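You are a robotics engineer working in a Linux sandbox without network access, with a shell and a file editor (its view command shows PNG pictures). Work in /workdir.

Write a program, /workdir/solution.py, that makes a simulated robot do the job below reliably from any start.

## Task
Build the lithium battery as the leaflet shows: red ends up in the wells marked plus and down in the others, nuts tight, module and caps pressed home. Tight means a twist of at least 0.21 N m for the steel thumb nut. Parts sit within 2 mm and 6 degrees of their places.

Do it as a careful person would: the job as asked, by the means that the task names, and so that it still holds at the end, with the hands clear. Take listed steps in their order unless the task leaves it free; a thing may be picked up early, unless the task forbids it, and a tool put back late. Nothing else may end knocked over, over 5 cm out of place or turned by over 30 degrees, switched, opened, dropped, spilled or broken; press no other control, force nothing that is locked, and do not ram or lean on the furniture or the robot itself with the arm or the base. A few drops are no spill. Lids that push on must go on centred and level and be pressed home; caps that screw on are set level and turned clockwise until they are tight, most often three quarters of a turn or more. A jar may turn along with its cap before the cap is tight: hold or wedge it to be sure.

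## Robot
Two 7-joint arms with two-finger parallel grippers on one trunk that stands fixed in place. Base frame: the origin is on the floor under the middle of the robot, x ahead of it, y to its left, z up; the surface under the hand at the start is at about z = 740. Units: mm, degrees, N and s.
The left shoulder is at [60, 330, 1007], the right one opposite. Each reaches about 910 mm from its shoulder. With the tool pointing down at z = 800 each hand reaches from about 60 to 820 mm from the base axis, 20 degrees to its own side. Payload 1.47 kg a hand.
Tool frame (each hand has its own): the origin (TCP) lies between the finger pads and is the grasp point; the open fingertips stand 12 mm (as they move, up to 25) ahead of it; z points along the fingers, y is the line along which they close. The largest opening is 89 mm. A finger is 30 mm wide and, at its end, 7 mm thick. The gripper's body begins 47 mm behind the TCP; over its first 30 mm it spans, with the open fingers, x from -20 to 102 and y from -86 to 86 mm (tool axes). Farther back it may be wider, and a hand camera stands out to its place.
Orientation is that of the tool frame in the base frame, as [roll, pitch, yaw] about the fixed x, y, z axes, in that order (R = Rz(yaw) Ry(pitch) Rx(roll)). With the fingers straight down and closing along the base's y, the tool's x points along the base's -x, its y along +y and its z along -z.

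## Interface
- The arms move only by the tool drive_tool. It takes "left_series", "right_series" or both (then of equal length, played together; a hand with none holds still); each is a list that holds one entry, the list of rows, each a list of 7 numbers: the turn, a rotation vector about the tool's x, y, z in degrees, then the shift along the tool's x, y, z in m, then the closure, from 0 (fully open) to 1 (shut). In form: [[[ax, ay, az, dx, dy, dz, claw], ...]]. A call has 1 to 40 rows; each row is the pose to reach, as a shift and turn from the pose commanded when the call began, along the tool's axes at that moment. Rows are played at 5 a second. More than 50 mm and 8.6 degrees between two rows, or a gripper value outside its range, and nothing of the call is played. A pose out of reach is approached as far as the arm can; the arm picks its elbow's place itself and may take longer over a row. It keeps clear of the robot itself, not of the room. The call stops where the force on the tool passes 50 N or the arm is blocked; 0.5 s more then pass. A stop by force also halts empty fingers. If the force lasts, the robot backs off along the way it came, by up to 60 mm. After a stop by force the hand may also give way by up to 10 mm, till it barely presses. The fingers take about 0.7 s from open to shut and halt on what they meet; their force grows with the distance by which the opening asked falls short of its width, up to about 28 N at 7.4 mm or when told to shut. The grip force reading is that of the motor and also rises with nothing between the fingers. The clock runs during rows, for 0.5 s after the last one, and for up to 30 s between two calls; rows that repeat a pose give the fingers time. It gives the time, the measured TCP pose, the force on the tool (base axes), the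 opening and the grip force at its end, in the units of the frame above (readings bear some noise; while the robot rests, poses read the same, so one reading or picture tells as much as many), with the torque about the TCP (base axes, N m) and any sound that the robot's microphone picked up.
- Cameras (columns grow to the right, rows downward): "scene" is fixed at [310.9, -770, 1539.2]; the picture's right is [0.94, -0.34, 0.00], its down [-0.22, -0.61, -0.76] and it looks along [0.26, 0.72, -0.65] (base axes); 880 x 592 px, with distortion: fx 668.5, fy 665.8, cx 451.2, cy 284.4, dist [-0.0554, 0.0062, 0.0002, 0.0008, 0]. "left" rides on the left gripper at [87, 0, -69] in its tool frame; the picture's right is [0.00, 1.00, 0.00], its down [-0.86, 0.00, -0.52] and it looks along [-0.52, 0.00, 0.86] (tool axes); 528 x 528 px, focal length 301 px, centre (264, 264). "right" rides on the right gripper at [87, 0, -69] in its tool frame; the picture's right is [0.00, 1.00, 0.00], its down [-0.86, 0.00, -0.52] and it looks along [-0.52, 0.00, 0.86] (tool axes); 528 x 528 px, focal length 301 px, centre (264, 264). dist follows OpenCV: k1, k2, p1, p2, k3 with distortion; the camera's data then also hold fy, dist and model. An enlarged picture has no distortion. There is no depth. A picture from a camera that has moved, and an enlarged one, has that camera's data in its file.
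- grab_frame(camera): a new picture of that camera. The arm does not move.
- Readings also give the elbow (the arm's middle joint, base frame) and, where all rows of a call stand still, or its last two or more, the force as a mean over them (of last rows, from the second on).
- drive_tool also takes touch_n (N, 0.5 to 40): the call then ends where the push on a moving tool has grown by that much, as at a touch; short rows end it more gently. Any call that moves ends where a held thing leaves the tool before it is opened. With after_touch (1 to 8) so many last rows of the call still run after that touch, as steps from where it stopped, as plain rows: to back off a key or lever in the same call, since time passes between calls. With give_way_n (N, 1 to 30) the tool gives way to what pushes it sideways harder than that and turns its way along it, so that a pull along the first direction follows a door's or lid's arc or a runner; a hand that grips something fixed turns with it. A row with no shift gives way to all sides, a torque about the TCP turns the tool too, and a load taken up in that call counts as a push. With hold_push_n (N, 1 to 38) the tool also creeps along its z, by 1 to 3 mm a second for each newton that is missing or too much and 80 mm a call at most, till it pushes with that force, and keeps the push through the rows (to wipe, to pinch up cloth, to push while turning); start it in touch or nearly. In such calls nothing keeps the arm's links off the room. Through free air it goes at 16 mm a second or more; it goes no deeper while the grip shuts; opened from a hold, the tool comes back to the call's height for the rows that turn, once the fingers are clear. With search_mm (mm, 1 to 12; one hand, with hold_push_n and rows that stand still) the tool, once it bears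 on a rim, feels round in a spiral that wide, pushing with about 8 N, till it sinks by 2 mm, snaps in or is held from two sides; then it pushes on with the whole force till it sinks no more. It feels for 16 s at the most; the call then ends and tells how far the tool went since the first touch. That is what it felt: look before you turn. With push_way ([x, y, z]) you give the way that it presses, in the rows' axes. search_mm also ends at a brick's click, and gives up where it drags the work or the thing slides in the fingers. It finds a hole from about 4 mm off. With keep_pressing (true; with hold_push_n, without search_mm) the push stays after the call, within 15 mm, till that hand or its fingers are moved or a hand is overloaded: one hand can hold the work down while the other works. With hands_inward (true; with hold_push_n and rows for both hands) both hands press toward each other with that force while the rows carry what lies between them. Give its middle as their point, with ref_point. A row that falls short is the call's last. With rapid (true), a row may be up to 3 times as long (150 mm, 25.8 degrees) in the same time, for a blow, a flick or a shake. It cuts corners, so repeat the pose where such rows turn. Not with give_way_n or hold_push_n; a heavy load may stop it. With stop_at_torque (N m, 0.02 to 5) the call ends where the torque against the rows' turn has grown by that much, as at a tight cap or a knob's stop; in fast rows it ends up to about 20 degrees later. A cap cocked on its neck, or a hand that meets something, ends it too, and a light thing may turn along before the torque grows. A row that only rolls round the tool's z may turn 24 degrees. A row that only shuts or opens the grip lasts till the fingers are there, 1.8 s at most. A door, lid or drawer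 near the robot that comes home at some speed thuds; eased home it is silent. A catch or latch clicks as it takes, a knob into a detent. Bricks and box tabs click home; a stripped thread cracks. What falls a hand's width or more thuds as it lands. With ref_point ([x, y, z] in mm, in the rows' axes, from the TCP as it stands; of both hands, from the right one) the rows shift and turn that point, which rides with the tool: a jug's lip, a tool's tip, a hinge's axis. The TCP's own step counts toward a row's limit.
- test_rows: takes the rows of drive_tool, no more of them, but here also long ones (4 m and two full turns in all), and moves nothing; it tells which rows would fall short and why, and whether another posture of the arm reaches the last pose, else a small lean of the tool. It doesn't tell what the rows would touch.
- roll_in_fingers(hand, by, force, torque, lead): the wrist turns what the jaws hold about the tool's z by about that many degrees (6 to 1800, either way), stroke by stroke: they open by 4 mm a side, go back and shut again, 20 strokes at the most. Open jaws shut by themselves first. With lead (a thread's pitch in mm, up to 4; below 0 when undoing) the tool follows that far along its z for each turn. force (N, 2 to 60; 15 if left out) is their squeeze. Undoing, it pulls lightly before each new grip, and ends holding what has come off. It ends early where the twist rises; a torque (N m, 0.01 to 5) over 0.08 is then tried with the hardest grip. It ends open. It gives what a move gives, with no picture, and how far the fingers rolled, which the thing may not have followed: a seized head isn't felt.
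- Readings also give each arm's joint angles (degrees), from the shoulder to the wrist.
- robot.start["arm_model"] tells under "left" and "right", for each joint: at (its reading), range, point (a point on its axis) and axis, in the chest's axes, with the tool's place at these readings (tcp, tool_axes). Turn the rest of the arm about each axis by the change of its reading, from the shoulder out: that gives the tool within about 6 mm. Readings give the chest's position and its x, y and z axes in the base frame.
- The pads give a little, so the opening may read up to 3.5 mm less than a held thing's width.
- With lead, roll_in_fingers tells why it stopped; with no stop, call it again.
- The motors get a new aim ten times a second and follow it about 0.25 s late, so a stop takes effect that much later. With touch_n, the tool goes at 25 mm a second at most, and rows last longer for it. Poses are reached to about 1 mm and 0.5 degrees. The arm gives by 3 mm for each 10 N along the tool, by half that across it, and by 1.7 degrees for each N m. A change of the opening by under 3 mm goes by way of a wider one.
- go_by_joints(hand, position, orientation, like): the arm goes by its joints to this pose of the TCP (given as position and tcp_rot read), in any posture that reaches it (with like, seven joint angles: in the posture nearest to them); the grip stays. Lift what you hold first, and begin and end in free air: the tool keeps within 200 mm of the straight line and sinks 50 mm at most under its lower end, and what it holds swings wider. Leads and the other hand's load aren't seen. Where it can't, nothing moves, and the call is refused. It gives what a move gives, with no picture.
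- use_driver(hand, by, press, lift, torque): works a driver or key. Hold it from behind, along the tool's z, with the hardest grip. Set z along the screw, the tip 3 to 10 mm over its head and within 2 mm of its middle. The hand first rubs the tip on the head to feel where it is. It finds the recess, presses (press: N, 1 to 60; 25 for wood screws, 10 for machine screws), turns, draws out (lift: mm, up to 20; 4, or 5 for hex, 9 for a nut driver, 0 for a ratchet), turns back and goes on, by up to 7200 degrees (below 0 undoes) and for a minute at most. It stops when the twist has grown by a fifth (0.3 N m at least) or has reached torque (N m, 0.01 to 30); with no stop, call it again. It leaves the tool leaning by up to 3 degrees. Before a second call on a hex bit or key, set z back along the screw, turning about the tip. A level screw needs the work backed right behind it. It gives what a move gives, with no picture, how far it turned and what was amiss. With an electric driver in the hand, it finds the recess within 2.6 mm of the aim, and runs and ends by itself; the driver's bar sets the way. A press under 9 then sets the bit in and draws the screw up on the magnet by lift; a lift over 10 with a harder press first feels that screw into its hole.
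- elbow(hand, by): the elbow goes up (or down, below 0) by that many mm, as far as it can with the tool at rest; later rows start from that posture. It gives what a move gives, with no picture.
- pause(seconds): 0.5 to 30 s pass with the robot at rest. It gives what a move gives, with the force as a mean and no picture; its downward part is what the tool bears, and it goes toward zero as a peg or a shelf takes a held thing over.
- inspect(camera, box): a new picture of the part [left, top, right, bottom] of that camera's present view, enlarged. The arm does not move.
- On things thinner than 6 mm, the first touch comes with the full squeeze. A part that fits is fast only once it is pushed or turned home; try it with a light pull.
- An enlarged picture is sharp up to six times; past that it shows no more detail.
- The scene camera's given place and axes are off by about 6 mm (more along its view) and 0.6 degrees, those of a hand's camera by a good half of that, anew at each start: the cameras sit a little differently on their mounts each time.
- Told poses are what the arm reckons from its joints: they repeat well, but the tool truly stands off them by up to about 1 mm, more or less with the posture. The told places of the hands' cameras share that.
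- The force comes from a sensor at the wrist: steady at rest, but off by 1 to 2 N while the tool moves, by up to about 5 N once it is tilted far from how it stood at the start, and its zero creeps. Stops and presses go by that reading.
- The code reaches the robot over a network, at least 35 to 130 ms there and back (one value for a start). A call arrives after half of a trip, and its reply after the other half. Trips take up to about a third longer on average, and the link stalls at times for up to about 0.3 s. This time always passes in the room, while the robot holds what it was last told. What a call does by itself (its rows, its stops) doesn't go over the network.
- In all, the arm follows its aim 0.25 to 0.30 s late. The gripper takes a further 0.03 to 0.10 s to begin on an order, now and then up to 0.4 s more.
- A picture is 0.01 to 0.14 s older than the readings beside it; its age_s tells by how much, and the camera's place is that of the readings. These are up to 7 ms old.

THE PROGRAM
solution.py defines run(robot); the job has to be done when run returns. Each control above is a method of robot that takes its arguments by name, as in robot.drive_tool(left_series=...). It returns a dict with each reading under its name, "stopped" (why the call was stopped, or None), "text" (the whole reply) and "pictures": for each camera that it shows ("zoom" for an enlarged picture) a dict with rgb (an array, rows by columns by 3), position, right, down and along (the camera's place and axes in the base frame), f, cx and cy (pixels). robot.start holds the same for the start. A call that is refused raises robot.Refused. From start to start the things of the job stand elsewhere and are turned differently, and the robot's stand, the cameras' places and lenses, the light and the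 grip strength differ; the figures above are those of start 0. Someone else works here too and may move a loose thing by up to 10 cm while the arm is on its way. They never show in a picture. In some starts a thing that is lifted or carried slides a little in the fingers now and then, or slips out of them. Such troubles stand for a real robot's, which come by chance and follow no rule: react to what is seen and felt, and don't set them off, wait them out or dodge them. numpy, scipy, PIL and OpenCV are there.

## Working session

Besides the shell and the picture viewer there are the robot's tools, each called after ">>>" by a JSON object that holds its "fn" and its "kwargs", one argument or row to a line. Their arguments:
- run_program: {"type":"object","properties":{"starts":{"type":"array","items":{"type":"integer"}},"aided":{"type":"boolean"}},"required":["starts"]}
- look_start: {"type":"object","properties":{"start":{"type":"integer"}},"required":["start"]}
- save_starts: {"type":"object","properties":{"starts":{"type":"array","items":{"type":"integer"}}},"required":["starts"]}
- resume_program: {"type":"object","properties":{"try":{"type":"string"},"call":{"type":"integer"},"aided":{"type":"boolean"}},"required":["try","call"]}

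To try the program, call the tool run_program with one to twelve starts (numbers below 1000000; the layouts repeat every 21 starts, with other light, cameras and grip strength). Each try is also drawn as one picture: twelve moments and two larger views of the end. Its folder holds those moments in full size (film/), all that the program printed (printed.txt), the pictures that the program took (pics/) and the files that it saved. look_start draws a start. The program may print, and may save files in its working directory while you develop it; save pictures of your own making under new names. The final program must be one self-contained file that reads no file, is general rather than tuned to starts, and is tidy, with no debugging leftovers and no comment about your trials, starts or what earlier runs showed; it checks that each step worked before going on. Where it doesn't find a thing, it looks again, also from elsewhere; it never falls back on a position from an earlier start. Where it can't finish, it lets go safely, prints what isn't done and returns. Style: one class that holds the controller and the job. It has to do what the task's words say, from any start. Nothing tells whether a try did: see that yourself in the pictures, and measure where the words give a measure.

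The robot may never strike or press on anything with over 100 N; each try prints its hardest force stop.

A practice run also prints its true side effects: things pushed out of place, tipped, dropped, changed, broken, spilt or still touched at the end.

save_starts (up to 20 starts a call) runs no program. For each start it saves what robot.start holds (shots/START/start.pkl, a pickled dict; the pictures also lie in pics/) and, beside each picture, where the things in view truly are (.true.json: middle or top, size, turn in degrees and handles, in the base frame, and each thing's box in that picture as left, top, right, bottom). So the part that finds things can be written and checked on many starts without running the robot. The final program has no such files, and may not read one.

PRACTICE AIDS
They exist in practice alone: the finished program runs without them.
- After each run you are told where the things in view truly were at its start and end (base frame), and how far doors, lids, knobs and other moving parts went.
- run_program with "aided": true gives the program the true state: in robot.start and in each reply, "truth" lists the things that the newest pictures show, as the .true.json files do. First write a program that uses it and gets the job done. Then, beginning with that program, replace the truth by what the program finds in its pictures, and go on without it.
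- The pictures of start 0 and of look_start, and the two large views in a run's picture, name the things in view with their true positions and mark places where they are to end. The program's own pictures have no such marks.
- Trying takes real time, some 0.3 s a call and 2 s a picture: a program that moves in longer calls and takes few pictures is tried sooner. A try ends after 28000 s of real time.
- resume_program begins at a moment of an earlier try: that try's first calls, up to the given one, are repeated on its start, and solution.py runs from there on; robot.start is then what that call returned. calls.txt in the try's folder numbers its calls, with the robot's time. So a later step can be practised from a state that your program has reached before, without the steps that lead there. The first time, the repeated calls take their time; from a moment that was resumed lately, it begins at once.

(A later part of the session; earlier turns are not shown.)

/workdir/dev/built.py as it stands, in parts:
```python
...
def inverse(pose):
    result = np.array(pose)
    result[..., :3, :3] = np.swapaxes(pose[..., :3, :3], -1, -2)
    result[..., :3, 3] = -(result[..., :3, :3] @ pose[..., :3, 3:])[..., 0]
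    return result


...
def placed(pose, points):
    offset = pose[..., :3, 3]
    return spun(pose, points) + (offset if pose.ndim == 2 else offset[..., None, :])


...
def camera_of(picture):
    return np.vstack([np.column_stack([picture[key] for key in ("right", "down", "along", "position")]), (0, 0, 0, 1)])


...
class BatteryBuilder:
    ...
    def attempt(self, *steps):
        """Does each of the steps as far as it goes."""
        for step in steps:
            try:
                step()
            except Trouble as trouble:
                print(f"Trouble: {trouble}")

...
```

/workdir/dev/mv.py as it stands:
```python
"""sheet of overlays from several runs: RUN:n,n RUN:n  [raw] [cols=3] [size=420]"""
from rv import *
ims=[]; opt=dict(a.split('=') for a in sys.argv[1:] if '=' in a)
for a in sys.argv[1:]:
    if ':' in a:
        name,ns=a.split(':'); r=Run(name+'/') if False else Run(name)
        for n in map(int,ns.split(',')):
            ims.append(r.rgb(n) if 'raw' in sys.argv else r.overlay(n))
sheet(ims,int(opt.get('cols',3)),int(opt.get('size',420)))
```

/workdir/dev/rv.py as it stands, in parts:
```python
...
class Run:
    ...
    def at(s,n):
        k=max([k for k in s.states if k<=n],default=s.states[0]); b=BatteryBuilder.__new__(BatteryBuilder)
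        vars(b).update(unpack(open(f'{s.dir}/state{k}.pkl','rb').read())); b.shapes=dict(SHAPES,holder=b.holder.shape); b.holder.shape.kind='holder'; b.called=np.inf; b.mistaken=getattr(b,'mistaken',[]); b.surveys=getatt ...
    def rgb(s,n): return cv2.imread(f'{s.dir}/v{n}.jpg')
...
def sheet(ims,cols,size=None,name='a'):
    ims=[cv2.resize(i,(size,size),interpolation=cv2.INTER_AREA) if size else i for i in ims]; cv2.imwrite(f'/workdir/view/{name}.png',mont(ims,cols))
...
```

View /workdir/view/a.png

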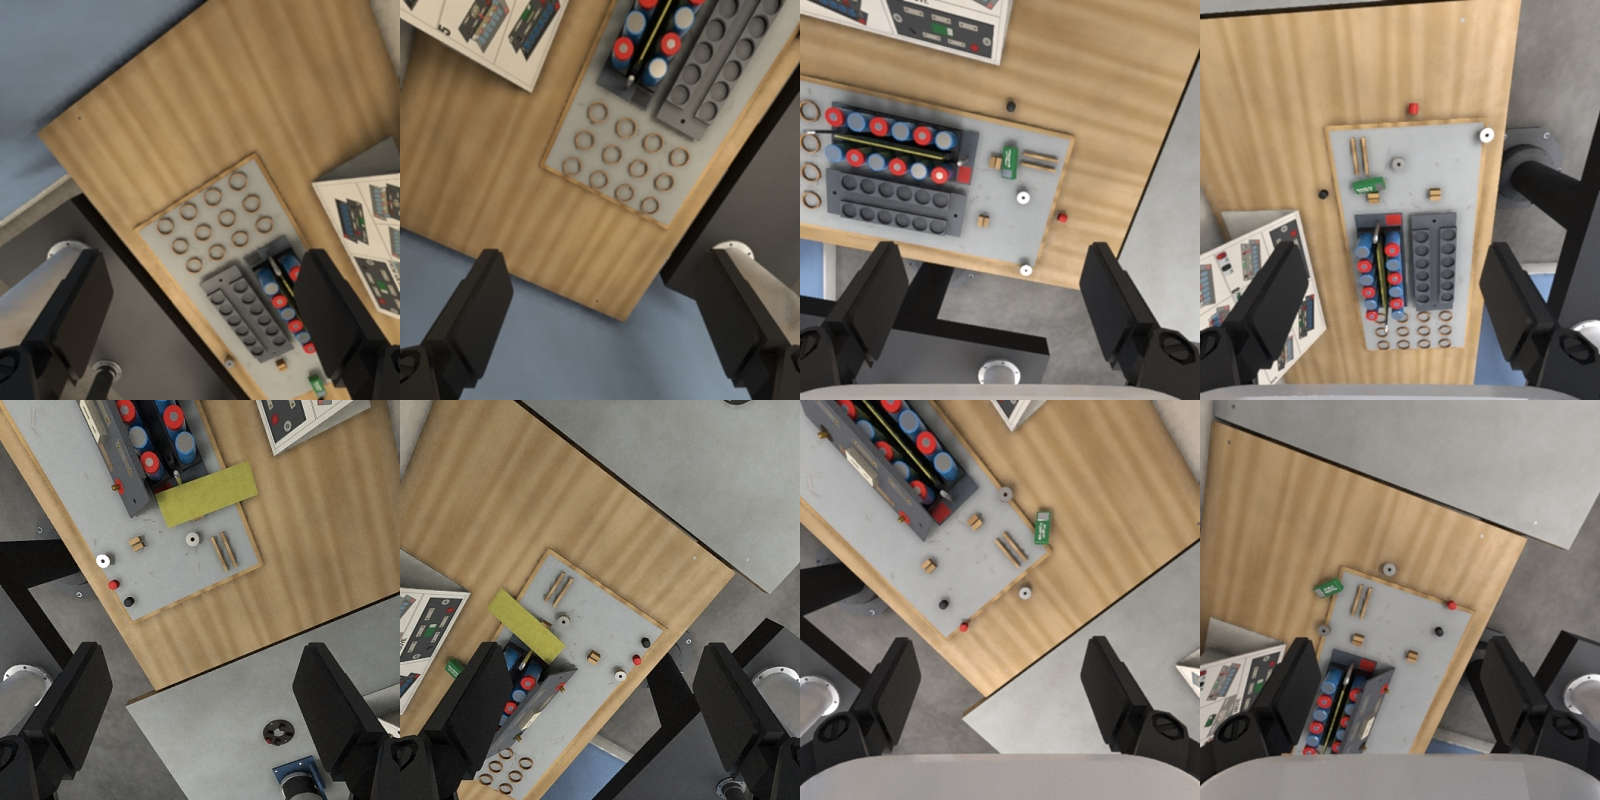

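```bash
cd /workdir; for s in 105 108 123; do echo == $s; grep "DROP\|search cell\|survey\|attempt\|RECOVER\|EXAMINED\|== stuck\|== end" runs/029_start$s/trace.txt | cut -c1-170 | awk '/survey.*cell/{c++} c>=1 && n<16 {print; n++}'; done; echo; awk '/== bring lid/{p=1} p' runs/029_start107/trace.txt | grep -v "go_by\|search" | cut -c1-150 | tail -28
```

```text
== 105
survey 9 {'cell': -1} MB 373
    search cell* v[783, 784, 785] 32.3s: 
survey 10 {'cell': -1} MB 373
    search cell v[896, 899] 0.1s: [650.6 411.3 756.1] t90 q0.92 n176
    search cell* v[896, 899] 0.0s: 
    search cell+ v[896, 899] 0.4s: [650.6 411.3 756.1] t90 q0.92 n176
EXAMINED cell [650.6 411.3 756.1] t90 q0.92
    search cell v[952, 955] 0.2s: [648.9 411.8 756.1] t90 q0.88 n176
    search cell* v[952, 955] 0.0s: 
    search cell+ v[952, 955] 0.3s: [648.9 411.8 756.1] t90 q0.88 n176
EXAMINED cell [648.9 411.8 756.1] t90 q0.88
!! RECOVER no cell is in sight
    search cell* v[981, 982, 983] 33.8s: 
survey 11 {'cell': -1} MB 373
    search cell* v[1016, 1017, 1018] 29.0s: 
survey 12 {'cell': -1} MB 373
== 108
survey 2 {'cell': -1} MB 361
    search cell* v[155, 156, 157] 23.2s: [529.4 288.8 776.2] t99 q0.50 n510*
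survey 3 {} MB 367
    search cell v[187, 190] 0.2s: 
    search cell* v[187, 190] 1.3s: 
    search cell+ v[187, 190] 0.3s: 
    search cell v[187, 190, 193] 0.4s: 
    search cell* v[187, 190, 193] 2.5s: 
    search cell+ v[187, 190, 193] 1.0s: 
! attempt: the cell is not where it was
    search cell* v[202, 203, 204] 52.8s: 
survey 4 {'cell': -1} MB 367
DROP cell 22 31 [107.  34.  46.]
!! RECOVER the cell was dropped
    search cell* v[307, 308, 309] 30.2s: [596.3   8.9 775. ] t0 q0.89 n419; [438.2 275.4 767.2] t90 q0.45 n482
survey 5 {} MB 370
== 123
survey 6 {'cell': -1} MB 369
    search cell* v[564, 565, 566] 32.5s: 
survey 7 {'cell': -1} MB 369
    search cell* v[600, 601, 602] 27.4s: [631.5 340.8 773.6] t100 q0.53 n508*
survey 8 {} MB 369
    search cell v[638, 641] 0.2s: 
    search cell* v[638, 641] 0.6s: 
    search cell+ v[638, 641] 0.3s: 
    search cell v[638, 641, 644] 0.8s: 
    search cell* v[638, 641, 644] 1.8s: 
    search cell+ v[638, 641, 644] 0.8s: 
! attempt: the cell is not where it was
    search cell v[679, 682] 0.2s: [577.4 446.4 756.2] t91 q0.94 n168
    search cell* v[679, 682] 0.0s: 
    search cell+ v[679, 682] 0.5s: [577.3 446.4 756.1] t90 q0.94 n168
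EXAMINED cell [577.4 446.4 756.2] t91 q0.94

    WAY n52 top17 mean13  0.6s
  #815 t1762 l drive18 [323.8  58.9 828.9] g60.1 F[ 0.5 -0.2 -3.2] Mz0.04   
  #816 t1766 l drive18 [449.2 219.1 827. ] g60.1 F[ 0.6 -0.6 -2.8] Mz0.05   
  #817 t1770 l drive18 [582.1 364.3 792.1] g60.1 F[ 0.5 -0.5 -3.1] Mz0.01   
    JOINTS [  10.5   26.4  -17.6  113.8   22.    43.9 -112. ]
    LOAD lid q[0.86 0.59 0.1 ] d[ 0.2  0.1 -0.3] r[-0.1 -0.1  0.1] v[819]
  #820 t1772 l drive1 [582.1 364.1 792.2] g60.1 F[ 0.7 -0.5 -3.2] Mz0.00   
  #821 t1774 l drive5 [582.  363.7 777.4] g60.1 F[ 0.5 -0.4 -2.6] Mz0.01 {'touch_n': 4} STOP stopped in row 5 (left hand): the force on the too 
  #822 t1775 l drive1 [582.1 363.7 777.5] g69.8 F[ 0.6 -0.6 -0.5] Mz0.01   
  #823 t1777 l drive4 [581.8 363.8 904.9] g69.8 F[ 0.6 -0.6 -0.5] Mz0.00   
PLAN lid left final=True cost3.4 [582. 362. 740.]->[534. -88. 822.] lean 0/0 w24 grip[ 0.  -0.  39.9] 0.2s
  #824 t1778 l drive1 [581.8 363.7 904.6] g33.5 F[ 0.7 -0.7 -0.6] Mz0.00   
    follow lid True q0.91 n715 d[-0.3 -0.2  0. ] r[ 0.   0.  -0.2] at [581.6 361.6 740. ] v[827, 828]
  #829 t1783 l drive3 [581.9 361.6 802. ] g33.5 F[ 0.6 -0.6 -0.3] Mz0.02   
    follow lid True q0.92 n236 d[ 0.4  0.1 -0. ] r[-0.  0. -0.] at [582.  361.7 740. ] v[831]
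  #832 t1786 l drive6 [581.8 361.6 780.1] g33.5 F[ 0.5 -0.4 -0.4] Mz0.01 {'touch_n': 4}  
  #833 t1787 l drive1 [581.7 361.5 780.1] g23.9 F[ 0.6 -0.4 -0.1] Mz0.05   
    WAY n39 top112 mean60  0.3s
  #834 drive_tool TROUBLE the lid slipped out of the fingers at [548. 261. 808.] :: 
!! RECOVER the lid slipped out of the fingers
== recover call 834 t1791 done 0 MB381
  #835 t1792 l drive1 [548.  261.6 807.7] g12.1 F[ 0.6 -0.5 -0.5] Mz0.02   
  #836 t1793 l drive3 [547.1 261.7 909.2] g12.1 F[ 0.4 -0.5 -1.1] Mz0.02   
  #837 t1794 l drive1 [547.5 261.4 909.9] g88.7 F[ 0.5 -0.5 -0.4] Mz0.02   
    follow nut False q0.49 n266 d[0. 0. 0.] r[0. 0. 0.] at [ 525.3 -138.7  840. ] v[840, 841, 842]
    follow holder True q0.75 n2718 d[ 0.5 -0.1  0.1] r[0.  0.1 0.6] at [534.  -88.4 751.1] v[840, 841, 842]
TIME UP
== end call 869 t1864 done 0 MB381
```

```bash
cd /workdir; cat src/f_plan.py
```

```text
    # ------------------------------------------------------------ planning

    def room(self, hand, joints, relief):
        """By how much each posture keeps the arm off the things, the walls and the hooks on the left wall."""
        points = bones(self.arms[hand], joints)
        above = points[:, 2:7, 2] - under(relief, points[:, 2:7], 45) - 50
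        ahead, aside = np.moveaxis(self.walls - points[..., :2], -1, 0) - GIRTHS - WALL_GAPS
        return np.c_[above, ahead, aside - np.interp(ahead, (925, 980), (0, 95))].min(1)

    def spacing(self, hand, joints):
        """By how much each posture keeps the arm off the resting one."""
        apart = length(bones(self.arms[hand], joints)[:, :, None] - self.arms[OTHER[hand]].resting)
        return (apart - np.r_[GIRTHS, [65] * 5] - GIRTHS[:, None] - 30).min((1, 2))

    def effort(self, hand, tools, points, relief, lift):
        """What it costs to come straight down to each tool pose, to take a part and to put one down; inf if it can't."""
        arm, keep = self.arms[hand], np.arange(len(tools))
        for passes in (lambda poses: clearance(relief, poses, points.tips, 2) > -3.5,
                       lambda poses: np.isfinite(postures(arm, poses) + postures(arm, raised(poses, lift)))[:, 0],
                       lambda poses: clearance(relief, poses, points.back, 10) > 5,
                       lambda poses: clearance(relief, poses, points.front, 5) > 3,
                       lambda poses: self.room(hand, postures(arm, poses), relief) > 0,
                       lambda poses: self.room(hand, postures(arm, raised(poses, lift)), relief) > -10,
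                       lambda poses: self.spacing(hand, postures(arm, raised(poses, lift))) > -10):
            keep = keep[passes(tools[keep])] if len(keep) else keep
        costs, tools = np.full((2, len(tools)), np.inf), tools[keep]
        joints = postures(arm, tools).T
        near, *around = (clearance(relief, tools, points.fingers, margin) for margin in (2, 4, 6))
        lean = angle_between(tools[:, :3, 2], -Z) / 55
        cost = (lean + lean ** 3 + 3 * abs(tools[:, 2, 1]) + (joints[0] / 65) ** 4 + (36 / joints[3]) ** 4
                + (joints[4] / 110) ** 2 + (15 / joints[5]) ** 2 + (joints[6] / 130) ** 4
                + (1.5, 0.7) @ (around < np.minimum(near - 3, 1.5)) + 0.25 * np.clip(3.5 - near, 0, 9)
                + 1.5 * (clearance(relief, tools, points.front, 10) < 7)
                + np.maximum(1 - self.spacing(hand, joints.T) / 40, 0))
        for failed in self.failures:
            cost += 4 * (length((tools - failed)[:, :3, 3]) < 25) * (length((tools - failed)[:, :3, :3]).max(1) < 0.4)
        costs[:, keep] = np.where(near > [[1.5], [-3.5]], cost, np.inf)
        return costs

    @staticmethod
    def twins(kind, pose):
        """The poses that look the same as this one; a round part that lies gets some with a level y axis."""
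        if SHAPES[kind].rotary and abs(pose[2, 2]) < 0.97:
            pose = pose @ turned(Z, np.degrees(np.arctan2(pose[2, 1], pose[2, 0])))
        return pose @ TWINS[kind]

    @staticmethod
    def lift(kind, pose):
        """How far a part is raised from a pose before it is carried off."""
        return max(CRUISE - placed(pose, SHAPES[kind].hull)[:, 2].min(), 50)

    def efforts(self, kind, pose, relief, wanted=True, limits=(69, 999), askew=0.62):
        """The costs of holding a part in a pose, by purpose (take, put), twin, hand and grip."""
        self.stay_in_touch()
        askew = 0.87 if kind == "divider" else askew
        twins, tables = self.twins(kind, pose), []
        sizes = np.cumsum([len(way.grips) for way in PINCHES[kind]])
        for way, chosen in zip(PINCHES[kind], np.split(np.broadcast_to(wanted, (2, sizes[-1])), sizes[:-1], 1)):
            upward = np.moveaxis(twins[:, 2, :3] @ way.grips[:, :3, :3], 0, 1)
            sound = ((-upward[..., 2] > np.cos(np.radians(limits[0]))) & (abs(upward[..., 1]) < askew)
                     & (abs(inverse(way.grips)[:, 0, 3]) < limits[1]))
            tables.append(np.full((2, len(twins), 2, len(way.grips)), np.inf))
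            for side, hand in enumerate(HANDS):
                twin, grip = np.nonzero(sound & chosen[side])
                if len(grip):
                    tables[-1][:, twin, side, grip] = way.costs[grip] / 2 + self.effort(
                        hand, twins[twin] @ way.grips[grip], way.points, relief, self.lift(kind, pose))
        return np.concatenate(tables, -1)

    def parks(self, kind, relief, near):
        """Poses in which a part can be set down on free, even ground."""
        model, poses = SHAPES[kind], []
        spots = placed(self.of_kind("tray")[0].pose, lattice(np.arange(-145, 200, 15), np.arange(-450, 451, 15), [0]))
        spots[:, 2] = self.floor(spots)
        ring = turned(Z, np.arange(0, 360, 45))[:, :3, 0]
        spots = spots[(self.floor(spots[:, None] + 22 * ring) == spots[:, 2:]).all(1)
                      & (under(relief, spots, 22) < spots[:, 2] + 1)]
        merit = sum(under(relief, spots, margin) < spots[:, 2] + 13 for margin in (30, 45, 60, 80, 100))
        merit = merit - length(spots[:, :2] - near[:2]) / 150
        for _ in range(20):
            spot = spots[merit.argmax()]
            merit[length(spots - spot) < 75] = -np.inf
            for turn in PARK_TURNS[kind]:
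                pose = shifted(spot - spun(turn, model.hull)[:, 2].min() * Z) @ turn
                points = placed(pose, model.hull)
                if (under(relief, points, 6) < spot[2] + 1).all() and (self.floor(points) == spot[2]).all():
                    poses.append(pose)
        return poses

    def plan(self, things, goal, handicaps=(0,), ahead=(), hands=HANDS):
        """The first move of the cheapest way that brings one of the things to the goal, with stops if need be.

        `ahead` lists what will have been built by then; given that, the move is always one to a stop.
        `hands` are those that may begin.
        """
        kind = things[0].kind
        staying = [thing for thing in self.things if thing.pose[2, 3] < CRUISE + 50]
        relief = relief_of([*ahead, *(thing for thing in staying if thing.kind != kind or not self.on_holder(thing))])
        finish = self.efforts(kind, goal, relief, limits=LEAN_LIMITS[kind])[0].min(0)
        starts = np.array([self.efforts(kind, thing.pose, self.relief_without(thing))[0].min(0) + handicap
                           for thing, handicap in zip(things, handicaps)])
        starts += [[0.7 * (hand != self.hand) if hand in hands else np.inf] for hand in HANDS]
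        stops, puts, parks, middle = [goal], np.array([finish]), None, (things[np.argmin(handicaps)].pose + goal)[:3, 3] / 2
        for depth, wanted in enumerate((None, np.isfinite(finish) | np.isfinite(starts).any(0), True)):
            if depth:
                parks = parks or self.parks(kind, relief, middle)
                tables = np.array([self.efforts(kind, park, relief, wanted, askew=0.2 if SHAPES[kind].rotary else 0.62).min(1) for park in parks])
                takes, sets = np.moveaxis(tables.reshape(-1, 2, *finish.shape), 1, 0)
                places = np.reshape(parks, (-1, 1, 1, 4, 4))[..., :3, 3]
                sets = sets + length(places - middle) / 400 + 1.5 * (places[..., 0] < self.brink + SAFELY_IN)
                stops, puts = [goal] + parks, np.r_[finish[None], sets + np.inf]
                for _ in range(depth ** 2):
                    puts[1:] = sets + (takes + puts.min(0)).min((1, 2), keepdims=True) + REGRIP_COST
            if ahead:
                puts[0] = np.inf
            totals = starts + puts.min(0)
            if totals.min() < min(handicaps) + 9 + 12 * depth:
                break
        if not np.isfinite(totals.min()):
            raise NoGrip(f"no way was found to bring the {kind} to its place")
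        which, side, grip = np.unravel_index(totals.argmin(), totals.shape)
        stop, only = puts[:, side, grip].argmin(), np.zeros(finish.shape, bool)
        only[side, grip] = True
        relief = self.relief_without(things[which])
        ends = [self.twins(kind, pose)[self.efforts(kind, pose, relief, only)[purpose, :, side, grip].argmin()]
                for purpose, pose in enumerate((things[which].pose, stops[stop]))]
        way, grip = [(way, pose) for way in PINCHES[kind] for pose in way.grips][grip]
        return Record(thing=things[which], hand=HANDS[side], way=way, grip=grip, start=ends[0], end=ends[1],
                      final=stop == 0, cost=totals.min())

    def on_holder(self, thing, margin=10):
        offset = placed(inverse(self.holder.pose), thing.pose[:3, 3])
        return (abs(offset[:2]) < SHAPES["holder"].solids[0, 3:5] + margin).all()

    def relief_without(self, thing):
        return relief_of([other for other in self.things if other is not thing])
```

```bash
cd /workdir; grep -n "^ *83[2-5]" runs/029_start107/calls.txt | cut -c1-300; ls runs/029_start123/film | tail -3; cd dev; python3 - <<'E'
from rv import *
ims=[]
for run,p in (('029_123',(444,664,756)),('029_108',(860,164,756)),('029_105',(978,310,756))):
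    r=Run(run); b=r.at(max(r.states)); best=[]
    for n in sorted(r.views)[len(r.views)//2:]:
        pic,hand,tool,gap=r.views[n]; cam=camera_of(pic); l=placed(inverse(cam),np.array(p,float))
        if l[2]<50: continue
        px=l[:2]*pic['f']/l[2]+(pic['cx'],pic['cy'])
        if (px>30).all() and (px<2*np.array([pic['cx'],pic['cy']]).mean()*0+500).all(): best.append((pic['f']/l[2],n,px,tuple(cam[:3,3]//50)))
    seen=set();k=0
    for s,n,px,c in sorted(best,key=lambda t:-t[0]):
        if c in seen or k>2: continue
        seen.add(c);k+=1; im=r.rgb(n); cv2.circle(im,tuple(px.astype(int)),int(45*s),(255,0,255),1); cv2.putText(im,f'{run} {n}',(4,20),0,.7,(255,255,255),2); ims.append(im)
sheet(ims,3,400)
E
```

```text
832:832 1786.3 s drive_tool
833:833 1787.3 s drive_tool
834:834 1790.6 s drive_tool
835:835 1791.7 s drive_tool
09_1264s.png
10_1560s.png
11_1866s.png
```

View /workdir/view/a.png

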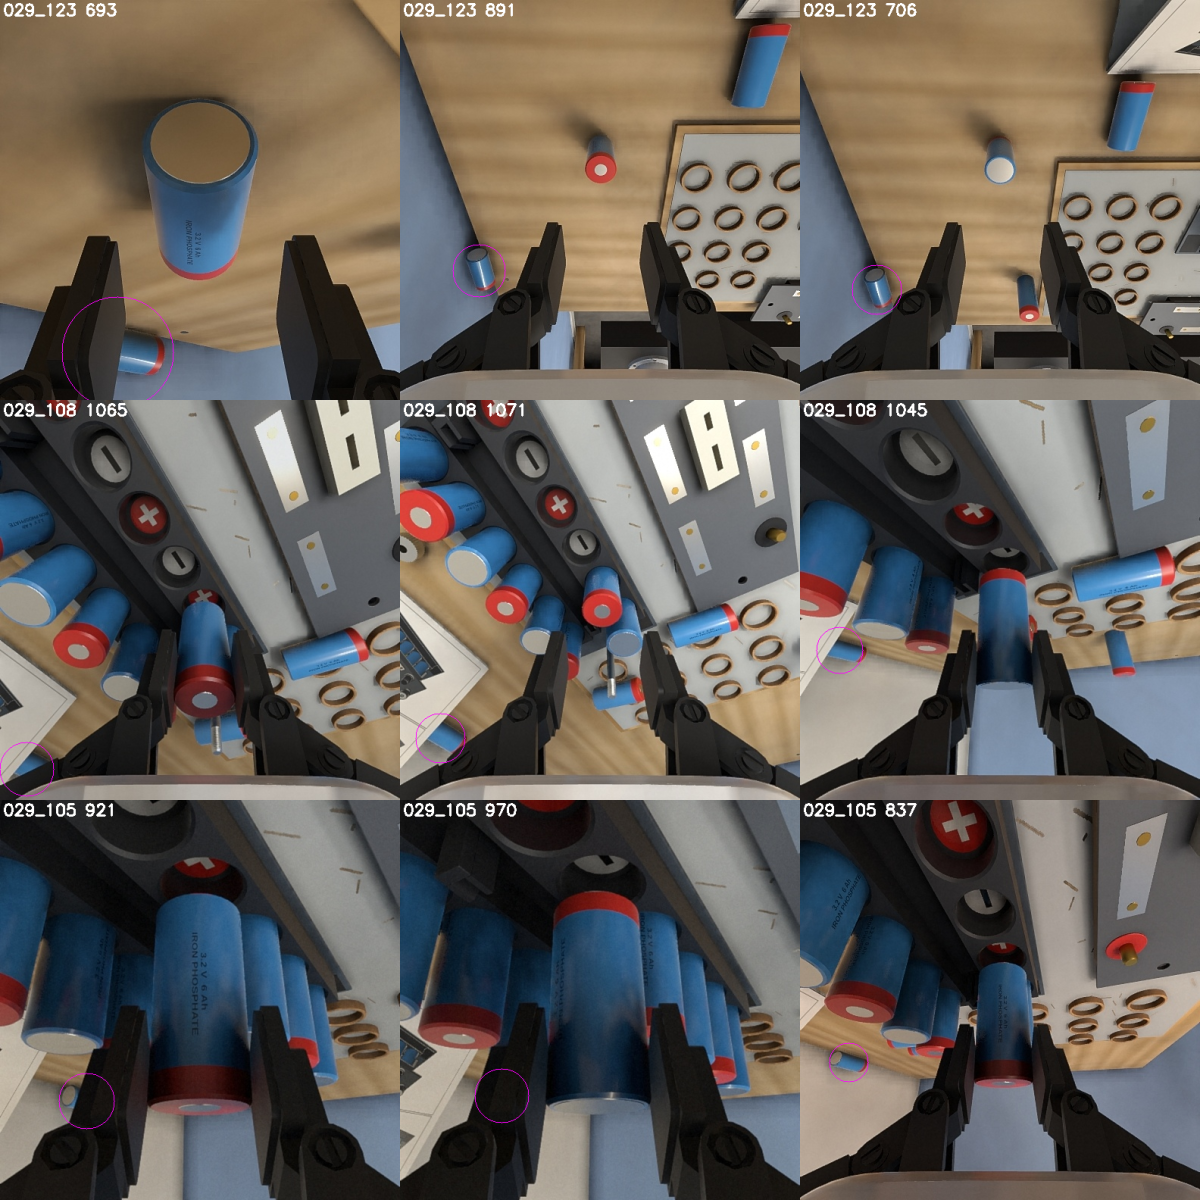

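```bash
cd /workdir; for d in runs/02[2-7]_start*; do [ -f $d/trace.txt ] || continue; n=$(grep -c "TROUBLE the .* slipped" $d/trace.txt); s=$(grep -h "Stopped" $d/printed.txt | cut -c1-110); t=$(grep -h "^Trouble" $d/printed.txt | sed 's/Trouble: //;s/ out of the fingers//' | cut -c1-40| sort | uniq -c | sort -rn | head -4 | awk '{$1=$1; printf "%s; ", $0}'); case $d in *026*) [ $n -gt 0 ] || continue;; esac; [ -n "$t$s" ] && echo "${d#runs/} :: $t :: $s"; done | cut -c1-260
```

```text
023_start14 :: 2 the nut is not where it was;  :: 
023_start17 :: 1 the nut is not where it was;  :: 
023_start18 :: 5 the nut is not where it was;  :: Stopped, as a step failed again and again.  Not done: nut (2 x), module (1 x), black cap (1 x), red cap (1 x)
023_start2 :: 4 the black cap is not where it was; 1 the black cap slipped;  :: Stopped, as a step failed again and again.  Not done: black cap (1 x), red cap (1 x)
023_start3 :: 1 the nut is not where it was;  :: 
023_start5 :: 3 the nut is not where it was;  :: 
023_start6 :: 5 the nut is not where it was;  :: Stopped, as a step failed again and again.  Not done: nut (2 x), module (1 x), black cap (1 x), red cap (1 x)
023_start7 ::  :: Stopped, as the left hand was stopped: stopped (left hand): the arm was blocked (forearm on something outside)
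025_start126 :: 1 the cell is not where it was;  :: 
025_start129 :: 4 the nut is not where it was; 2 the nut slipped; 2 the cell slipped;  :: Stopped, as a step failed again and again.  Not done: nut in its place (1 x), nut run down (1 x), nut tight (3
025_start131 :: 5 no cell is in sight; 2 the cell slipped; 1 the cell is not where it was; 1 the cell does not sit in its place;  :: Stopped, as a step failed again and again.  Not done: cell in its place (1 x), divider in its place (1 x), lid
025_start133 :: 1 the left hand cannot reach [655. -75. 96;  :: 
025_start134 :: 2 the right hand cannot reach [ 211. -341.; 1 the cell slipped; 1 the black cap does not go into its place;  :: 
025_start137 :: 4 no cell is in sight; 2 the cell slipped; 1 the cell is not where it was;  :: Stopped, as a step failed again and again.  Not done: cell in its place (1 x), divider in its place (1 x), lid
025_start140 :: 4 the lid does not go into its place; 2 the cell slipped; 1 the lid is not where it was; 1 the divider slipped;  :: Stopped, as a step failed again and again.  Not done: lid in its place (1 x), nut in its place (2 x), nut run 
026_start148 :: 14 the holder is not where it was; 1 the lid is not where it was; 1 the cell slipped;  :: Stopped, as a step failed again and again.  Not done: lid in its place (1 x), nut in its place (2 x), nut run 
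026_start153 :: 16 the holder is not where it was; 2 the cell slipped; 1 the cell is not where it was;  :: Stopped, as a step failed again and again.  Not done: lid in its place (1 x), nut in its place (2 x), nut run 
026_start156 :: 12 the cell is not where it was; 8 no cell is in sight; 3 the cell slipped;  :: Stopped, as a step failed again and again.  Not done: cell in its place (1 x), divider in its place (1 x), lid
026_start158 :: 7 no cell is in sight; 6 the cell is not where it was; 1 the cell slipped;  :: Stopped, as a step failed again and again.  Not done: cell in its place (1 x), divider in its place (1 x), lid
026_start159 :: 16 the holder is not where it was; 2 the cell slipped;  :: Stopped, as a step failed again and again.  Not done: lid in its place (1 x), nut in its place (2 x), nut run 
026_start163 :: 8 no way was found to bring the cell to it; 1 the cell slipped;  :: Stopped, as a step failed again and again.  Not done: cell in its place (1 x), divider in its place (1 x), lid
027_start169 :: 1 the nut slipped; 1 the divider slipped;  :: 
027_start170 :: 1 the nut is not where it was;  :: 
027_start174 :: 7 no divider is in sight; 1 the divider slipped; 1 the cell slipped;  :: Stopped, as a step failed again and again.  Not done: divider in its place (1 x), lid in its place (1 x), nut 
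027_start177 :: 7 no way was found to bring the cell to it; 1 the cell slipped;  :: Stopped, as a step failed again and again.  Not done: cell in its place (1 x), divider in its place (1 x), lid
027_start179 :: 1 the nut is not where it was;  :: 
027_start180 :: 1 the nut is not where it was;  :: 
027_start181 :: 1 the cell does not go into its place;  :: 
027_start187 :: 1 the lid is not where it was;  :: 
```

```bash
cd /workdir; ls runs/027_start177 | grep -v "^v\|^state" ; for d in 025_start131 025_start137 026_start156 026_start158 026_start163 027_start177; do echo "== $d"; grep -h "TROUBLE the .* slipped" runs/$d/trace.txt | cut -c1-120; grep -h "EXAMINED cell" runs/$d/trace.txt | tail -2; grep -h "search cell\*" runs/$d/trace.txt | grep "q0" | tail -2 | cut -c1-150; grep -h "follow holder True" runs/$d/trace.txt | tail -1 | cut -c1-130; done; grep -h "TROUBLE the .* slipped" runs/02[3-9]_start*/trace.txt | awk '{print $5}' | sort | uniq -c
```

```text
calls.txt
film
film.png
fits.pkl
pics
printed.txt
solution.py
trace.txt
== 025_start131
  #167 go_by_joints TROUBLE the cell slipped out of the fingers :: 
  #344 drive_tool TROUBLE the cell slipped out of the fingers :: 
EXAMINED cell [476.4 244.3 775.4] t90 q0.90
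EXAMINED cell [ 680.9 -490.8  756.1] t90 q0.89
    follow holder True q0.72 n2978 d[ 0.5 -0.1  0.2] r[-0.   0.1  0. ] at [585.3 -38.8 751.2] v[738, 739, 740]
== 025_start137
  #142 drive_tool TROUBLE the cell slipped out of the fingers :: heard: thud
  #367 drive_tool TROUBLE the cell slipped out of the fingers :: 
EXAMINED cell [614.8 379.1 756.1] t90 q0.87
    follow holder True q0.79 n2845 d[-0.  -0.   0.1] r[0.1 0.1 0. ] at [583.7 -38.6 751.1] v[608, 609, 610]
== 026_start156
  #218 go_by_joints TROUBLE the cell slipped out of the fingers :: heard: thud
  #289 go_by_joints TROUBLE the cell slipped out of the fingers :: 
  #456 go_by_joints TROUBLE the cell slipped out of the fingers :: heard: thud, thud
EXAMINED cell [579.  226.2 768.9] t93 q0.84
EXAMINED cell [634.6 411.6 755.6] t90 q0.92
    search cell* v[1472, 1473, 1474] 22.5s: [628.4 287.7 787.4] t99 q0.53 n501*
    search cell* v[1549, 1550, 1551] 25.1s: [762.   62.4 756.1] t90 q0.45 n322
    follow holder True q0.78 n2354 d[ 0.4 -0.5 -0. ] r[-0.1  0.  -0.1] at [586.1 -39.2 751. ] v[1549, 1550, 1551]
== 026_start158
  #433 drive_tool TROUBLE the cell slipped out of the fingers :: 
    search cell* v[1022, 1023, 1024] 21.6s: [ 631.7 -377.8  769.6] t101 q0.46 n522*
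    search cell* v[1188, 1189, 1190] 20.1s: [631.4 288.  779.7] t100 q0.56 n504*
    follow holder True q0.80 n2594 d[0.1 0.1 0. ] r[-0.1 -0.  -0.2] at [586.4 -39.5 751. ] v[1264, 1265, 1266]
== 026_start163
  #89 go_by_joints TROUBLE the cell slipped out of the fingers :: 
EXAMINED cell [639.6  39.2 756.1] t90 q0.73
    search cell* v[94, 95, 96] 23.0s: [640.1  39.3 756.1] t90 q0.78 n522
    follow holder True q0.77 n2447 d[ 1.3 -0.4  0. ] r[0.  0.  0.3] at [485.1 -38.4 751. ] v[653, 654, 655]
== 027_start177
  #378 drive_tool TROUBLE the cell slipped out of the fingers at [659. 301. 842.] :: 
EXAMINED cell [635.2 410.4 756.2] t90 q0.96
EXAMINED cell [381.8 538.6 756.2] t90 q0.98
    search cell* v[419, 420, 421] 25.4s: [381.2 538.4 756.1] t90 q0.92 n306
    follow holder True q0.77 n2512 d[-0.1  1.4  0.2] r[ 0.1  0.  -0.2] at [585.  -38.8 751.2] v[651, 652, 653]
      1 black
     21 cell
      6 divider
      1 lid
      3 nut
```

```bash
cd /workdir; cat dev/ed.py dev/z14.py | head -70; grep -c "TROUBLE the .* slipped" runs/029_start107/trace.txt; grep -n "== recover" runs/029_start123/trace.txt | head; grep -n "== recover" runs/029_start125/trace.txt runs/029_start112/trace.txt
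```

```text
import glob
def rep(old,new,count=1):
    hits=[f for f in sorted(glob.glob('/workdir/src/*.py')) if old in open(f).read()]
    assert len(hits)==1 and (open(hits[0]).read().count(old)==count),(hits,old[:80])
    s=open(hits[0]).read(); open(hits[0],'w').write(s.replace(old,new))
def method(name,new):
    """replace a whole method (with decorator) by new text"""
    import re
    for f in sorted(glob.glob('/workdir/src/*.py')):
        s=open(f).read()
        m=re.search(r'(    @staticmethod\n)?    def %s\(.*?(?=\n\n    def |\n\n    @|\n\n    # ---|\n\n\ndef |\n*\Z)'%name,s,re.S)
        if m: open(f,'w').write(s[:m.start()]+new.strip('\n')+s[m.end():] if new else s[:m.start()]+s[m.end():].lstrip('\n')); return
    raise KeyError(name)
from z10 import *
def state(run,n,cells=True):
    r=Run(run); o=r.at(n); b=ready(int(run.split('_')[1])%21); b.__class__=D; b.things=o.things; b.holder=o.holder; b.walls=o.walls; b.surveys=3
    if cells:
        b.things=[t for t in b.things if t.kind!='cell']
        for k,s in SEATS[:12]: b.attach(k,s)
    for t in b.things: t.examined=True
    return b
if __name__=='__main__':
  for a in sys.argv[1:]:
    run,n=a.split(':'); b=state('028_'+run,int(n)); t=b.of_kind('divider')
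    if not t: print(a,'none'); continue
    t=t[0]; s=f'{a} {(t.pose-b.holder.pose)[:3,3].round()} {t.pose[:3,0].round(2)}'; t0=time.time()
    try: b.bring('divider',dict(SEATS)['divider']); s+=' OK'
    except Trouble as e: s+=f' !!{e}'
    print(s,''.join(b.out),f'room {b.worst:.0f} {time.time()-t0:.0f}s',flush=True)
1
88:== recover call 137 t249 done 0 MB288
146:== recover call 219 t374 done 0 MB369
222:== recover call 323 t534 done 0 MB369
286:== recover call 413 t675 done 0 MB369
364:== recover call 520 t839 done 0 MB369
474:== recover call 734 t1231 done 0 MB369
567:== recover call 923 t1583 done 0 MB369
runs/029_start125/trace.txt:283:== recover call 344 t571 done 0 MB291
runs/029_start125/trace.txt:319:== recover call 400 t652 done 0 MB356
runs/029_start125/trace.txt:356:== recover call 549 t991 done 0 MB397
runs/029_start112/trace.txt:308:== recover call 374 t593 done 0 MB290
runs/029_start112/trace.txt:372:== recover call 461 t713 done 0 MB355
runs/029_start112/trace.txt:408:== recover call 604 t1023 done 0 MB392
```

```bash
cd /workdir; for k in "red cap" "black cap" module lid; do echo "-- $k"; for f in runs/027_start*/trace.txt runs/029_start*/trace.txt; do grep -H "follow $k" $f | grep " 8[2345][0-9]\.[0-9 ]*\] v\[[0-9]*, [0-9]*\]" | sed "s/runs\///;s/.trace.txt://;s/_start/_/;s/follow $k//" | awk '{printf "%s %s %s %s|", $1,$2,$3,$4}'; done | fold -w 220; echo; done; awk '/== bring black cap/{p=1} p' runs/029_start115/trace.txt | grep -v "go_by\|search\|JOINTS" | cut -c1-170 | sed -n 8,60p
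```

```text
-- red cap
027_169 True q0.75 n64|027_170 True q0.74 n64|027_172 True q0.80 n64|027_173 True q0.76 n64|027_178 True q0.69 n64|027_179 True q0.75 n64|027_180 True q0.75 n64|027_181 True q0.77 n64|027_184 True q0.73 n64|027_187 True 
q0.51 n64|029_119 False q0.34 n64|029_119 False q0.07 n64|029_119 False q0.23 n64|
-- black cap
027_169 True q0.73 n64|027_170 True q0.88 n64|027_172 True q0.80 n64|027_173 True q0.83 n64|027_178 True q0.80 n64|027_179 True q0.82 n64|027_180 True q0.90 n64|027_181 True q0.66 n64|027_184 True q0.80 n64|027_187 True 
q0.82 n64|029_115 None q0.00 n0|029_115 False q0.26 n64|029_115 False q0.43 n64|029_115 False q0.29 n62|029_115 False q0.26 n64|029_115 True q0.54 n64|029_115 True q0.80 n64|
-- module
027_169 True q0.97 n140|027_170 True q0.92 n139|027_172 True q1.00 n140|027_173 True q1.00 n140|027_178 True q0.97 n140|027_179 True q0.83 n140|027_180 True q0.99 n140|027_181 True q0.85 n140|027_184 True q0.81 n140|027_
187 True q1.00 n140|029_115 True q1.00 n140|029_119 None q0.00 n0|029_119 False q0.00 n140|029_119 False q0.01 n140|029_119 True q0.99 n140|
-- lid
027_169 True q0.95 n684|027_170 True q0.90 n718|027_172 True q0.90 n710|027_173 True q0.90 n710|027_178 True q0.90 n718|027_179 True q0.91 n702|027_180 True q0.93 n689|027_181 True q0.91 n704|027_184 True q0.91 n690|027_
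187 True q0.91 n708|029_107 False q0.30 n780|029_107 False q0.25 n753|029_107 False q0.30 n795|029_112 False q0.30 n786|029_112 False q0.32 n805|029_112 False q0.26 n822|029_115 False q0.34 n364|029_115 False q0.37 n358|
029_115 False q0.28 n238|029_115 True q0.91 n773|029_115 True q0.92 n726|029_118 False q0.33 n858|029_118 False q0.35 n812|029_118 False q0.30 n798|029_119 False q0.37 n124|029_119 False q0.32 n828|029_119 False q0.29 n8
25|029_119 True q0.88 n710|029_121 False q0.20 n733|029_121 False q0.23 n835|029_121 False q0.24 n854|029_125 False q0.36 n771|029_125 False q0.26 n808|029_125 False q0.29 n815|
  #739 t1156 r drive7 [ 486.2 -472.9  768.7] g30.0 F[ 0.6  0.4 -0.4] Mz0.01 {'touch_n': 4}  
  #740 t1157 r drive1 [ 486.2 -472.9  768.7] g19.2 F[ 0.7  0.5 -0.1] Mz0.00   
    WAY n45 top111 mean32  0.3s
  #741 t1161 r drive13 [ 454.8 -341.9  790.3] g19.2 F[ 0.5  0.5 -0.2] Mz0.00   
  #742 t1163 r drive7 [ 456.  -252.1  812.4] g24.8 F[ 0.9  0.6 -0.4] Mz-0.01   
DROP black cap 18 46 [-133. -159.   43.]
!! RECOVER the black cap was dropped
== recover call 742 t1163 done 0 MB404
  #743 t1164 r drive3 [ 455.7 -252.2  909.8] g24.8 F[ 0.4  0.5 -0.2] Mz-0.01   
  #744 t1166 r drive1 [ 456.  -252.2  910. ] g88.4 F[ 0.5  0.6 -0.4] Mz0.00   
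    follow holder True q0.87 n2127 d[ 0.2  0.2 -0.1] r[ 0.   0.  -0.1] at [584.8 -87.7 750.9] v[747, 748, 749]
survey 6 {} MB 404
EXAMINED black cap [ 453.1 -237.6  763.5] t0 q1.00
    follow holder True q0.90 n104 d[-0.3 -1.  -0. ] r[ 0.  0. -0.] at [584.6 -88.7 750.9] v[785, 786]
    follow black cap None q0.00 n0 d[0. 0. 0.] r[0. 0. 0.] at [551.9   9.3 846.5] v[785, 786]
    follow holder True q0.85 n365 d[ 0.3  1.  -0. ] r[0. 0. 0.] at [584.9 -87.7 750.9] v[789, 790]
    follow black cap False q0.26 n64 d[0. 0. 0.] r[0. 0. 0.] at [552.2  10.3 846.5] v[789, 790]
    follow holder True q0.88 n438 d[-1.1  0.2 -0. ] r[ 0.  -0.   0.1] at [583.8 -87.5 750.8] v[793, 794]
    follow black cap False q0.43 n64 d[0. 0. 0.] r[0. 0. 0.] at [550.9  10.3 846.5] v[793, 794]
PLAN black cap right final=True cost0.2 [ 453. -238.  764.]->[551.  10. 847.] lean 0/0 w19.7 grip[ 0. -0. 19.] 2.0s
  #795 t1231 r drive1 [452.5   2.5 995.9] g29.2 F[ 0.7  0.6 -0.3] Mz-0.09   
    follow black cap True q1.00 n64 d[-0.2 -0.1  0. ] r[ 0. -0.  0.] at [ 452.9 -237.7  763.5] v[798, 799]
  #800 t1236 r drive3 [ 453.3 -237.5  808.7] g29.2 F[0.5 0.6 0. ] Mz-0.01   
    follow black cap True q1.00 n32 d[ 0.6  0.2 -0. ] r[ 0.  0. -0.] at [ 453.5 -237.5  763.5] v[802]
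  #803 t1239 r drive7 [ 453.  -237.8  782.8] g29.2 F[ 0.4  0.6 -0.7] Mz0.00 {'touch_n': 4}  
  #804 t1240 r drive1 [ 452.9 -237.8  782.9] g20.0 F[ 0.2  0.8 -0.4] Mz-0.01   
    WAY n28 top111 mean35  0.2s
  #805 t1244 r drive17 [443.  -42.2 790.9] g20.0 F[ 0.2  0.5 -0.8] Mz-0.02   
  #806 t1248 r drive17 [550.7  10.2 891.2] g20.0 F[ 0.6  0.5 -0.3] Mz-0.01   
    LOAD black cap q[0.97 0.84 0.38] d[ 0.3  1.2 -0.1] r[-0.4  0.1 -0. ] v[808, 809]
    follow holder True q0.75 n178 d[ 1.3  0.2 -0. ] r[-0.   0.   0.1] at [585.1 -87.3 751. ] v[808, 809]
  #810 t1251 r drive10 [552.5   9.5 881.8] g20.0 F[0.5 0.7 0. ] Mz-0.01 {'touch_n': 4} STOP stopped in row 6 (right hand): the force on the to 
  #811 t1253 r drive12 [552.2   9.4 881.8] g20.0 F[0.6 0.7 0.8] Mz-0.01 {'touch_n': 8} STOP stopped in row 6 (right hand): the force on the to 
  #812 t1254 r drive4 [551.2   9.3 891. ] g20.0 F[ 0.6  0.9 -0.5] Mz-0.01   
    LOAD black cap q[0.93 0.46 0.47] d[-0.   0.1 -0. ] r[-0.4  0.1  0. ] v[814, 815]
    follow holder True q0.75 n181 d[ 0. -0. -0.] r[-0.  0.  0.] at [585.1 -87.3 751. ] v[814, 815]
  #816 t1257 r drive10 [551.2   9.2 881.8] g20.0 F[0.5 0.8 0.3] Mz-0.01 {'touch_n': 4} STOP stopped in row 6 (right hand): the force on the to 
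  #817 t1259 r drive12 [551.7   9.6 881.7] g20.0 F[0.2 0.3 0.9] Mz-0.01 {'touch_n': 8} STOP stopped in row 6 (right hand): the force on the to 
  #818 t1261 r drive4 [550.9   9.3 891.1] g20.0 F[ 0.4  0.5 -0.6] Mz-0.01   
    LOAD black cap q[0.93 0.47 0.35] d[-0.2 -0.4 -0. ] r[-0.4  0.1  0. ] v[820, 821]
    follow holder True q0.75 n179 d[-0.3 -0.3 -0. ] r[-0.  -0.  -0.1] at [584.9 -87.5 751. ] v[820, 821]
  #822 t1264 r drive10 [552.4   9.  881.6] g20.0 F[0.5 0.5 0.6] Mz-0.01 {'touch_n': 4} STOP stopped in row 7 (right hand): the force on the to 
  #823 t1266 r drive12 [552.9   9.5 881.6] g20.0 F[0.6 0.6 0.7] Mz-0.02 {'touch_n': 8} STOP stopped in row 6 (right hand): the force on the to 
  #824 t1267 r drive4 [550.6   9.1 891.5] g20.0 F[ 0.3  0.8 -0.6] Mz-0.01   
    LOAD black cap q[1.   0.56 0.5 ] d[-0.1 -0.2 -0. ] r[-0.3  0.1  0. ] v[826, 827]
    follow holder True q0.74 n178 d[-0.2 -0.1 -0. ] r[-0.  -0.  -0.2] at [584.7 -87.7 751. ] v[826, 827]
  #828 t1270 r drive10 [550.5   8.9 881.6] g20.0 F[0.8 0.5 0.6] Mz-0.01 {'touch_n': 4} STOP stopped in row 6 (right hand): the force on the to 
  #829 t1272 r drive12 [550.5   9.  881.5] g20.0 F[0.4 0.4 0.6] Mz-0.02 {'touch_n': 8} STOP stopped in row 6 (right hand): the force on the to 
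  #830 t1273 r drive4 [551.1   8.8 891.1] g20.0 F[ 0.4  0.7 -0.4] Mz-0.01   
    LOAD black cap q[0.93 0.48 0.35] d[ 0.2  0.6 -0. ] r[-0.4  0.1  0. ] v[832, 833]
    follow holder True q0.73 n175 d[ 0.3  0.4 -0. ] r[-0.   0.   0.1] at [585.  -87.2 751. ] v[832, 833]
  #834 t1276 r drive10 [551.4  10.5 881.8] g20.0 F[0.6 0.8 0.5] Mz-0.02 {'touch_n': 4} STOP stopped in row 7 (right hand): the force on the to 
  #835 t1278 r drive12 [551.4  10.5 881.7] g20.0 F[0.5 0.5 0.6] Mz-0.01 {'touch_n': 8} STOP stopped in row 5 (right hand): the force on the to 
```

```bash
cd /workdir; awk '/== bring black cap/{p=1} p' runs/029_start115/trace.txt | grep -v "go_by\|JOINTS" | cut -c1-170 | awk '/does not go/{p=1} p' | grep -v "^  #.* drive" | head -50; cd dev; python3 mv.py 029_115:780,783,802,809 raw cols=4 size=400
```

```text
!! RECOVER the black cap does not go into its place
== recover call 841 t1284 done 0 MB404
    WAY n27 top111 mean35  0.2s
    LOAD black cap q[1.   0.31 0.26] d[-0.3  0.  -0. ] r[-0.   0.1 -0. ] v[846]
    follow black cap True q1.00 n190 d[-1.9 -0.1 -0. ] r[ 0.  0. -0.] at [ 451.6 -237.6  763.5] v[854, 855, 856]
    follow holder True q0.90 n2353 d[-0.   0.  -0.2] r[ 0.1  0.  -0.5] at [585.  -87.3 750.8] v[854, 855, 856]
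survey 7 {} MB 404
    follow holder True q0.90 n500 d[ 0.4  0.9 -0. ] r[0.  0.  0.3] at [585.3 -86.4 750.8] v[881, 882]
    follow black cap False q0.29 n62 d[0. 0. 0.] r[0. 0. 0.] at [552.4  11.4 846.5] v[881, 882]
    follow holder True q0.89 n415 d[ 0.5 -0.8 -0. ] r[-0. -0. -0.] at [585.8 -87.2 750.7] v[885, 886]
    follow black cap False q0.26 n64 d[0. 0. 0.] r[0. 0. 0.] at [552.8  10.7 846.4] v[885, 886]
    follow holder True q0.89 n439 d[-0.8  0.1 -0. ] r[ 0.   0.  -0.1] at [585.  -87.1 750.7] v[889, 890]
    follow black cap True q0.54 n64 d[-3.7  2.3 -0. ] r[0.3 0.4 0. ] at [548.5  13.1 846.4] v[889, 890]
    search black cap v[894, 897] 0.6s: [ 451.2 -238.2  760.6] t180 q1.00 n91
    search black cap* v[894, 897] 0.1s: 
    search black cap+ v[894, 897] 0.7s: [ 451.2 -238.2  760.6] t180 q1.00 n90
EXAMINED black cap [ 451.2 -238.2  760.6] t180 q1.00
PLAN black cap right final=False cost29.6 [ 451. -238.  761.]->[ 695. -477.  750.] lean 30/60 w19.7 grip[-2.  -0.  27.2] 63.7s
    follow black cap True q0.94 n90 d[0.4 0.  0. ] r[-0. -0.  0.] at [ 451.6 -238.2  760.6] v[917, 918]
    follow black cap True q0.85 n45 d[-0.2  1.5 -0. ] r[ 0.  0. -0.] at [ 451.5 -236.7  760.6] v[921]
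    WAY n43 top33 mean19  0.3s
    LOAD black cap q[0.92 1.   0.5 ] d[ 0.   0.1 -0.2] r[-0.2  0.  -0. ] v[928]
    search black cap v[935, 938] 0.5s: [ 694.1 -476.1  749.7] t90 q0.97 n77
    search black cap* v[935, 938] 0.3s: 
    search black cap+ v[935, 938] 0.6s: [ 694.4 -476.   750.6] t90 q0.99 n77
EXAMINED black cap [ 694.4 -476.   750.6] t90 q0.99
PLAN black cap right final=False cost12.4 [ 694. -476.  751.]->[ 696. -537.  750.] lean 30/60 w19.7 grip[-0.5 -0.  24. ] 10.5s
    follow black cap True q0.98 n64 d[-0.1 -0.2  0. ] r[ 0.  -0.   0.2] at [ 694.3 -476.2  750.6] v[944, 945]
    follow black cap True q1.00 n32 d[ 0.1 -0.6  0. ] r[0.  0.  0.3] at [ 694.4 -476.8  750.6] v[948]
    WAY n15 top6 mean1 HIGH 0.1s
    LOAD black cap q[1.   1.   0.56] d[-0.2 -0.3  0.6] r[ 0.2 -0.1 -0. ] v[956]
    search black cap v[963, 966] 0.5s: [ 691.8 -542.1  750. ] t0 q1.00 n64
    search black cap* v[963, 966] 0.0s: 
    search black cap+ v[963, 966] 0.6s: [ 691.8 -542.2  750. ] t0 q1.00 n64
EXAMINED black cap [ 691.8 -542.2  750. ] t0 q1.00
PLAN black cap right final=True cost0.1 [ 692. -542.  750.]->[552.  11. 846.] lean 0/0 w19.7 grip[ 0. -0. 19.] 1.6s
    follow black cap True q1.00 n64 d[ 0.1 -0.2  0. ] r[-0. -0. -0.] at [ 691.9 -542.4  750. ] v[969, 970]
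    follow black cap True q1.00 n32 d[0.2 0.2 0. ] r[-0. -0. -0.] at [ 692.1 -542.2  750. ] v[973]
    WAY n61 top111 mean19  0.3s
    LOAD black cap q[1.   0.64 0.18] d[0.4 0.2 0. ] r[ 0.  -0.2 -0. ] v[981, 982]
    follow holder True q0.81 n260 d[-0.2 -0.7 -0.1] r[-0.  -0.  -0.1] at [584.8 -87.8 750.9] v[981, 982]
    follow holder True q0.84 n260 d[ 0.4 -0.  -0.1] r[-0.  -0.   0.1] at [585.2 -87.8 750.9] v[989, 990]
    follow black cap True q0.80 n64 d[ 0.  -0.3  0. ] r[-0.1 -0.3  0. ] at [552.4  10.1 846.2] v[989, 990]
== end call 990 t1542 done 0 MB404[ WARN:0@0.899] global loadsave.cpp:275 findDecoder imread_('/workdir/runs/029_start115/v780.jpg'): can't open/read file: check file path/integrity
[ WARN:0@0.899] global loadsave.cpp:275 findDecoder imread_('/workdir/runs/029_start115/v783.jpg'): can't open/read file: check file path/integrity
Traceback (most recent call last):
  File "/workdir/dev/mv.py", line 9, in <module>
    sheet(ims,int(opt.get('cols',3)),int(opt.get('size',420)))
    ~~~~~^^^^^^^^^^^^^^^^^^^^^^^^^^^^^^^^^^^^^^^^^^^^^^^^^^^^^
  File "/workdir/dev/rv.py", line 32, in sheet
    ims=[cv2.resize(i,(size,size),interpolation=cv2.INTER_AREA) if size else i for i in ims]; cv2.imwrite(f'/workdir/view/{name}.png',mont(ims,cols))
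         ~~~~~~~~~~^^^^^^^^^^^^^^^^^^^^^^^^^^^^^^^^^^^^^^^^^^^^
cv2.error: OpenCV(4.12.0) /io/opencv/modules/imgproc/src/resize.cpp:4208: error: (-215:Assertion failed) !ssize.empty() in function 'resize'
```

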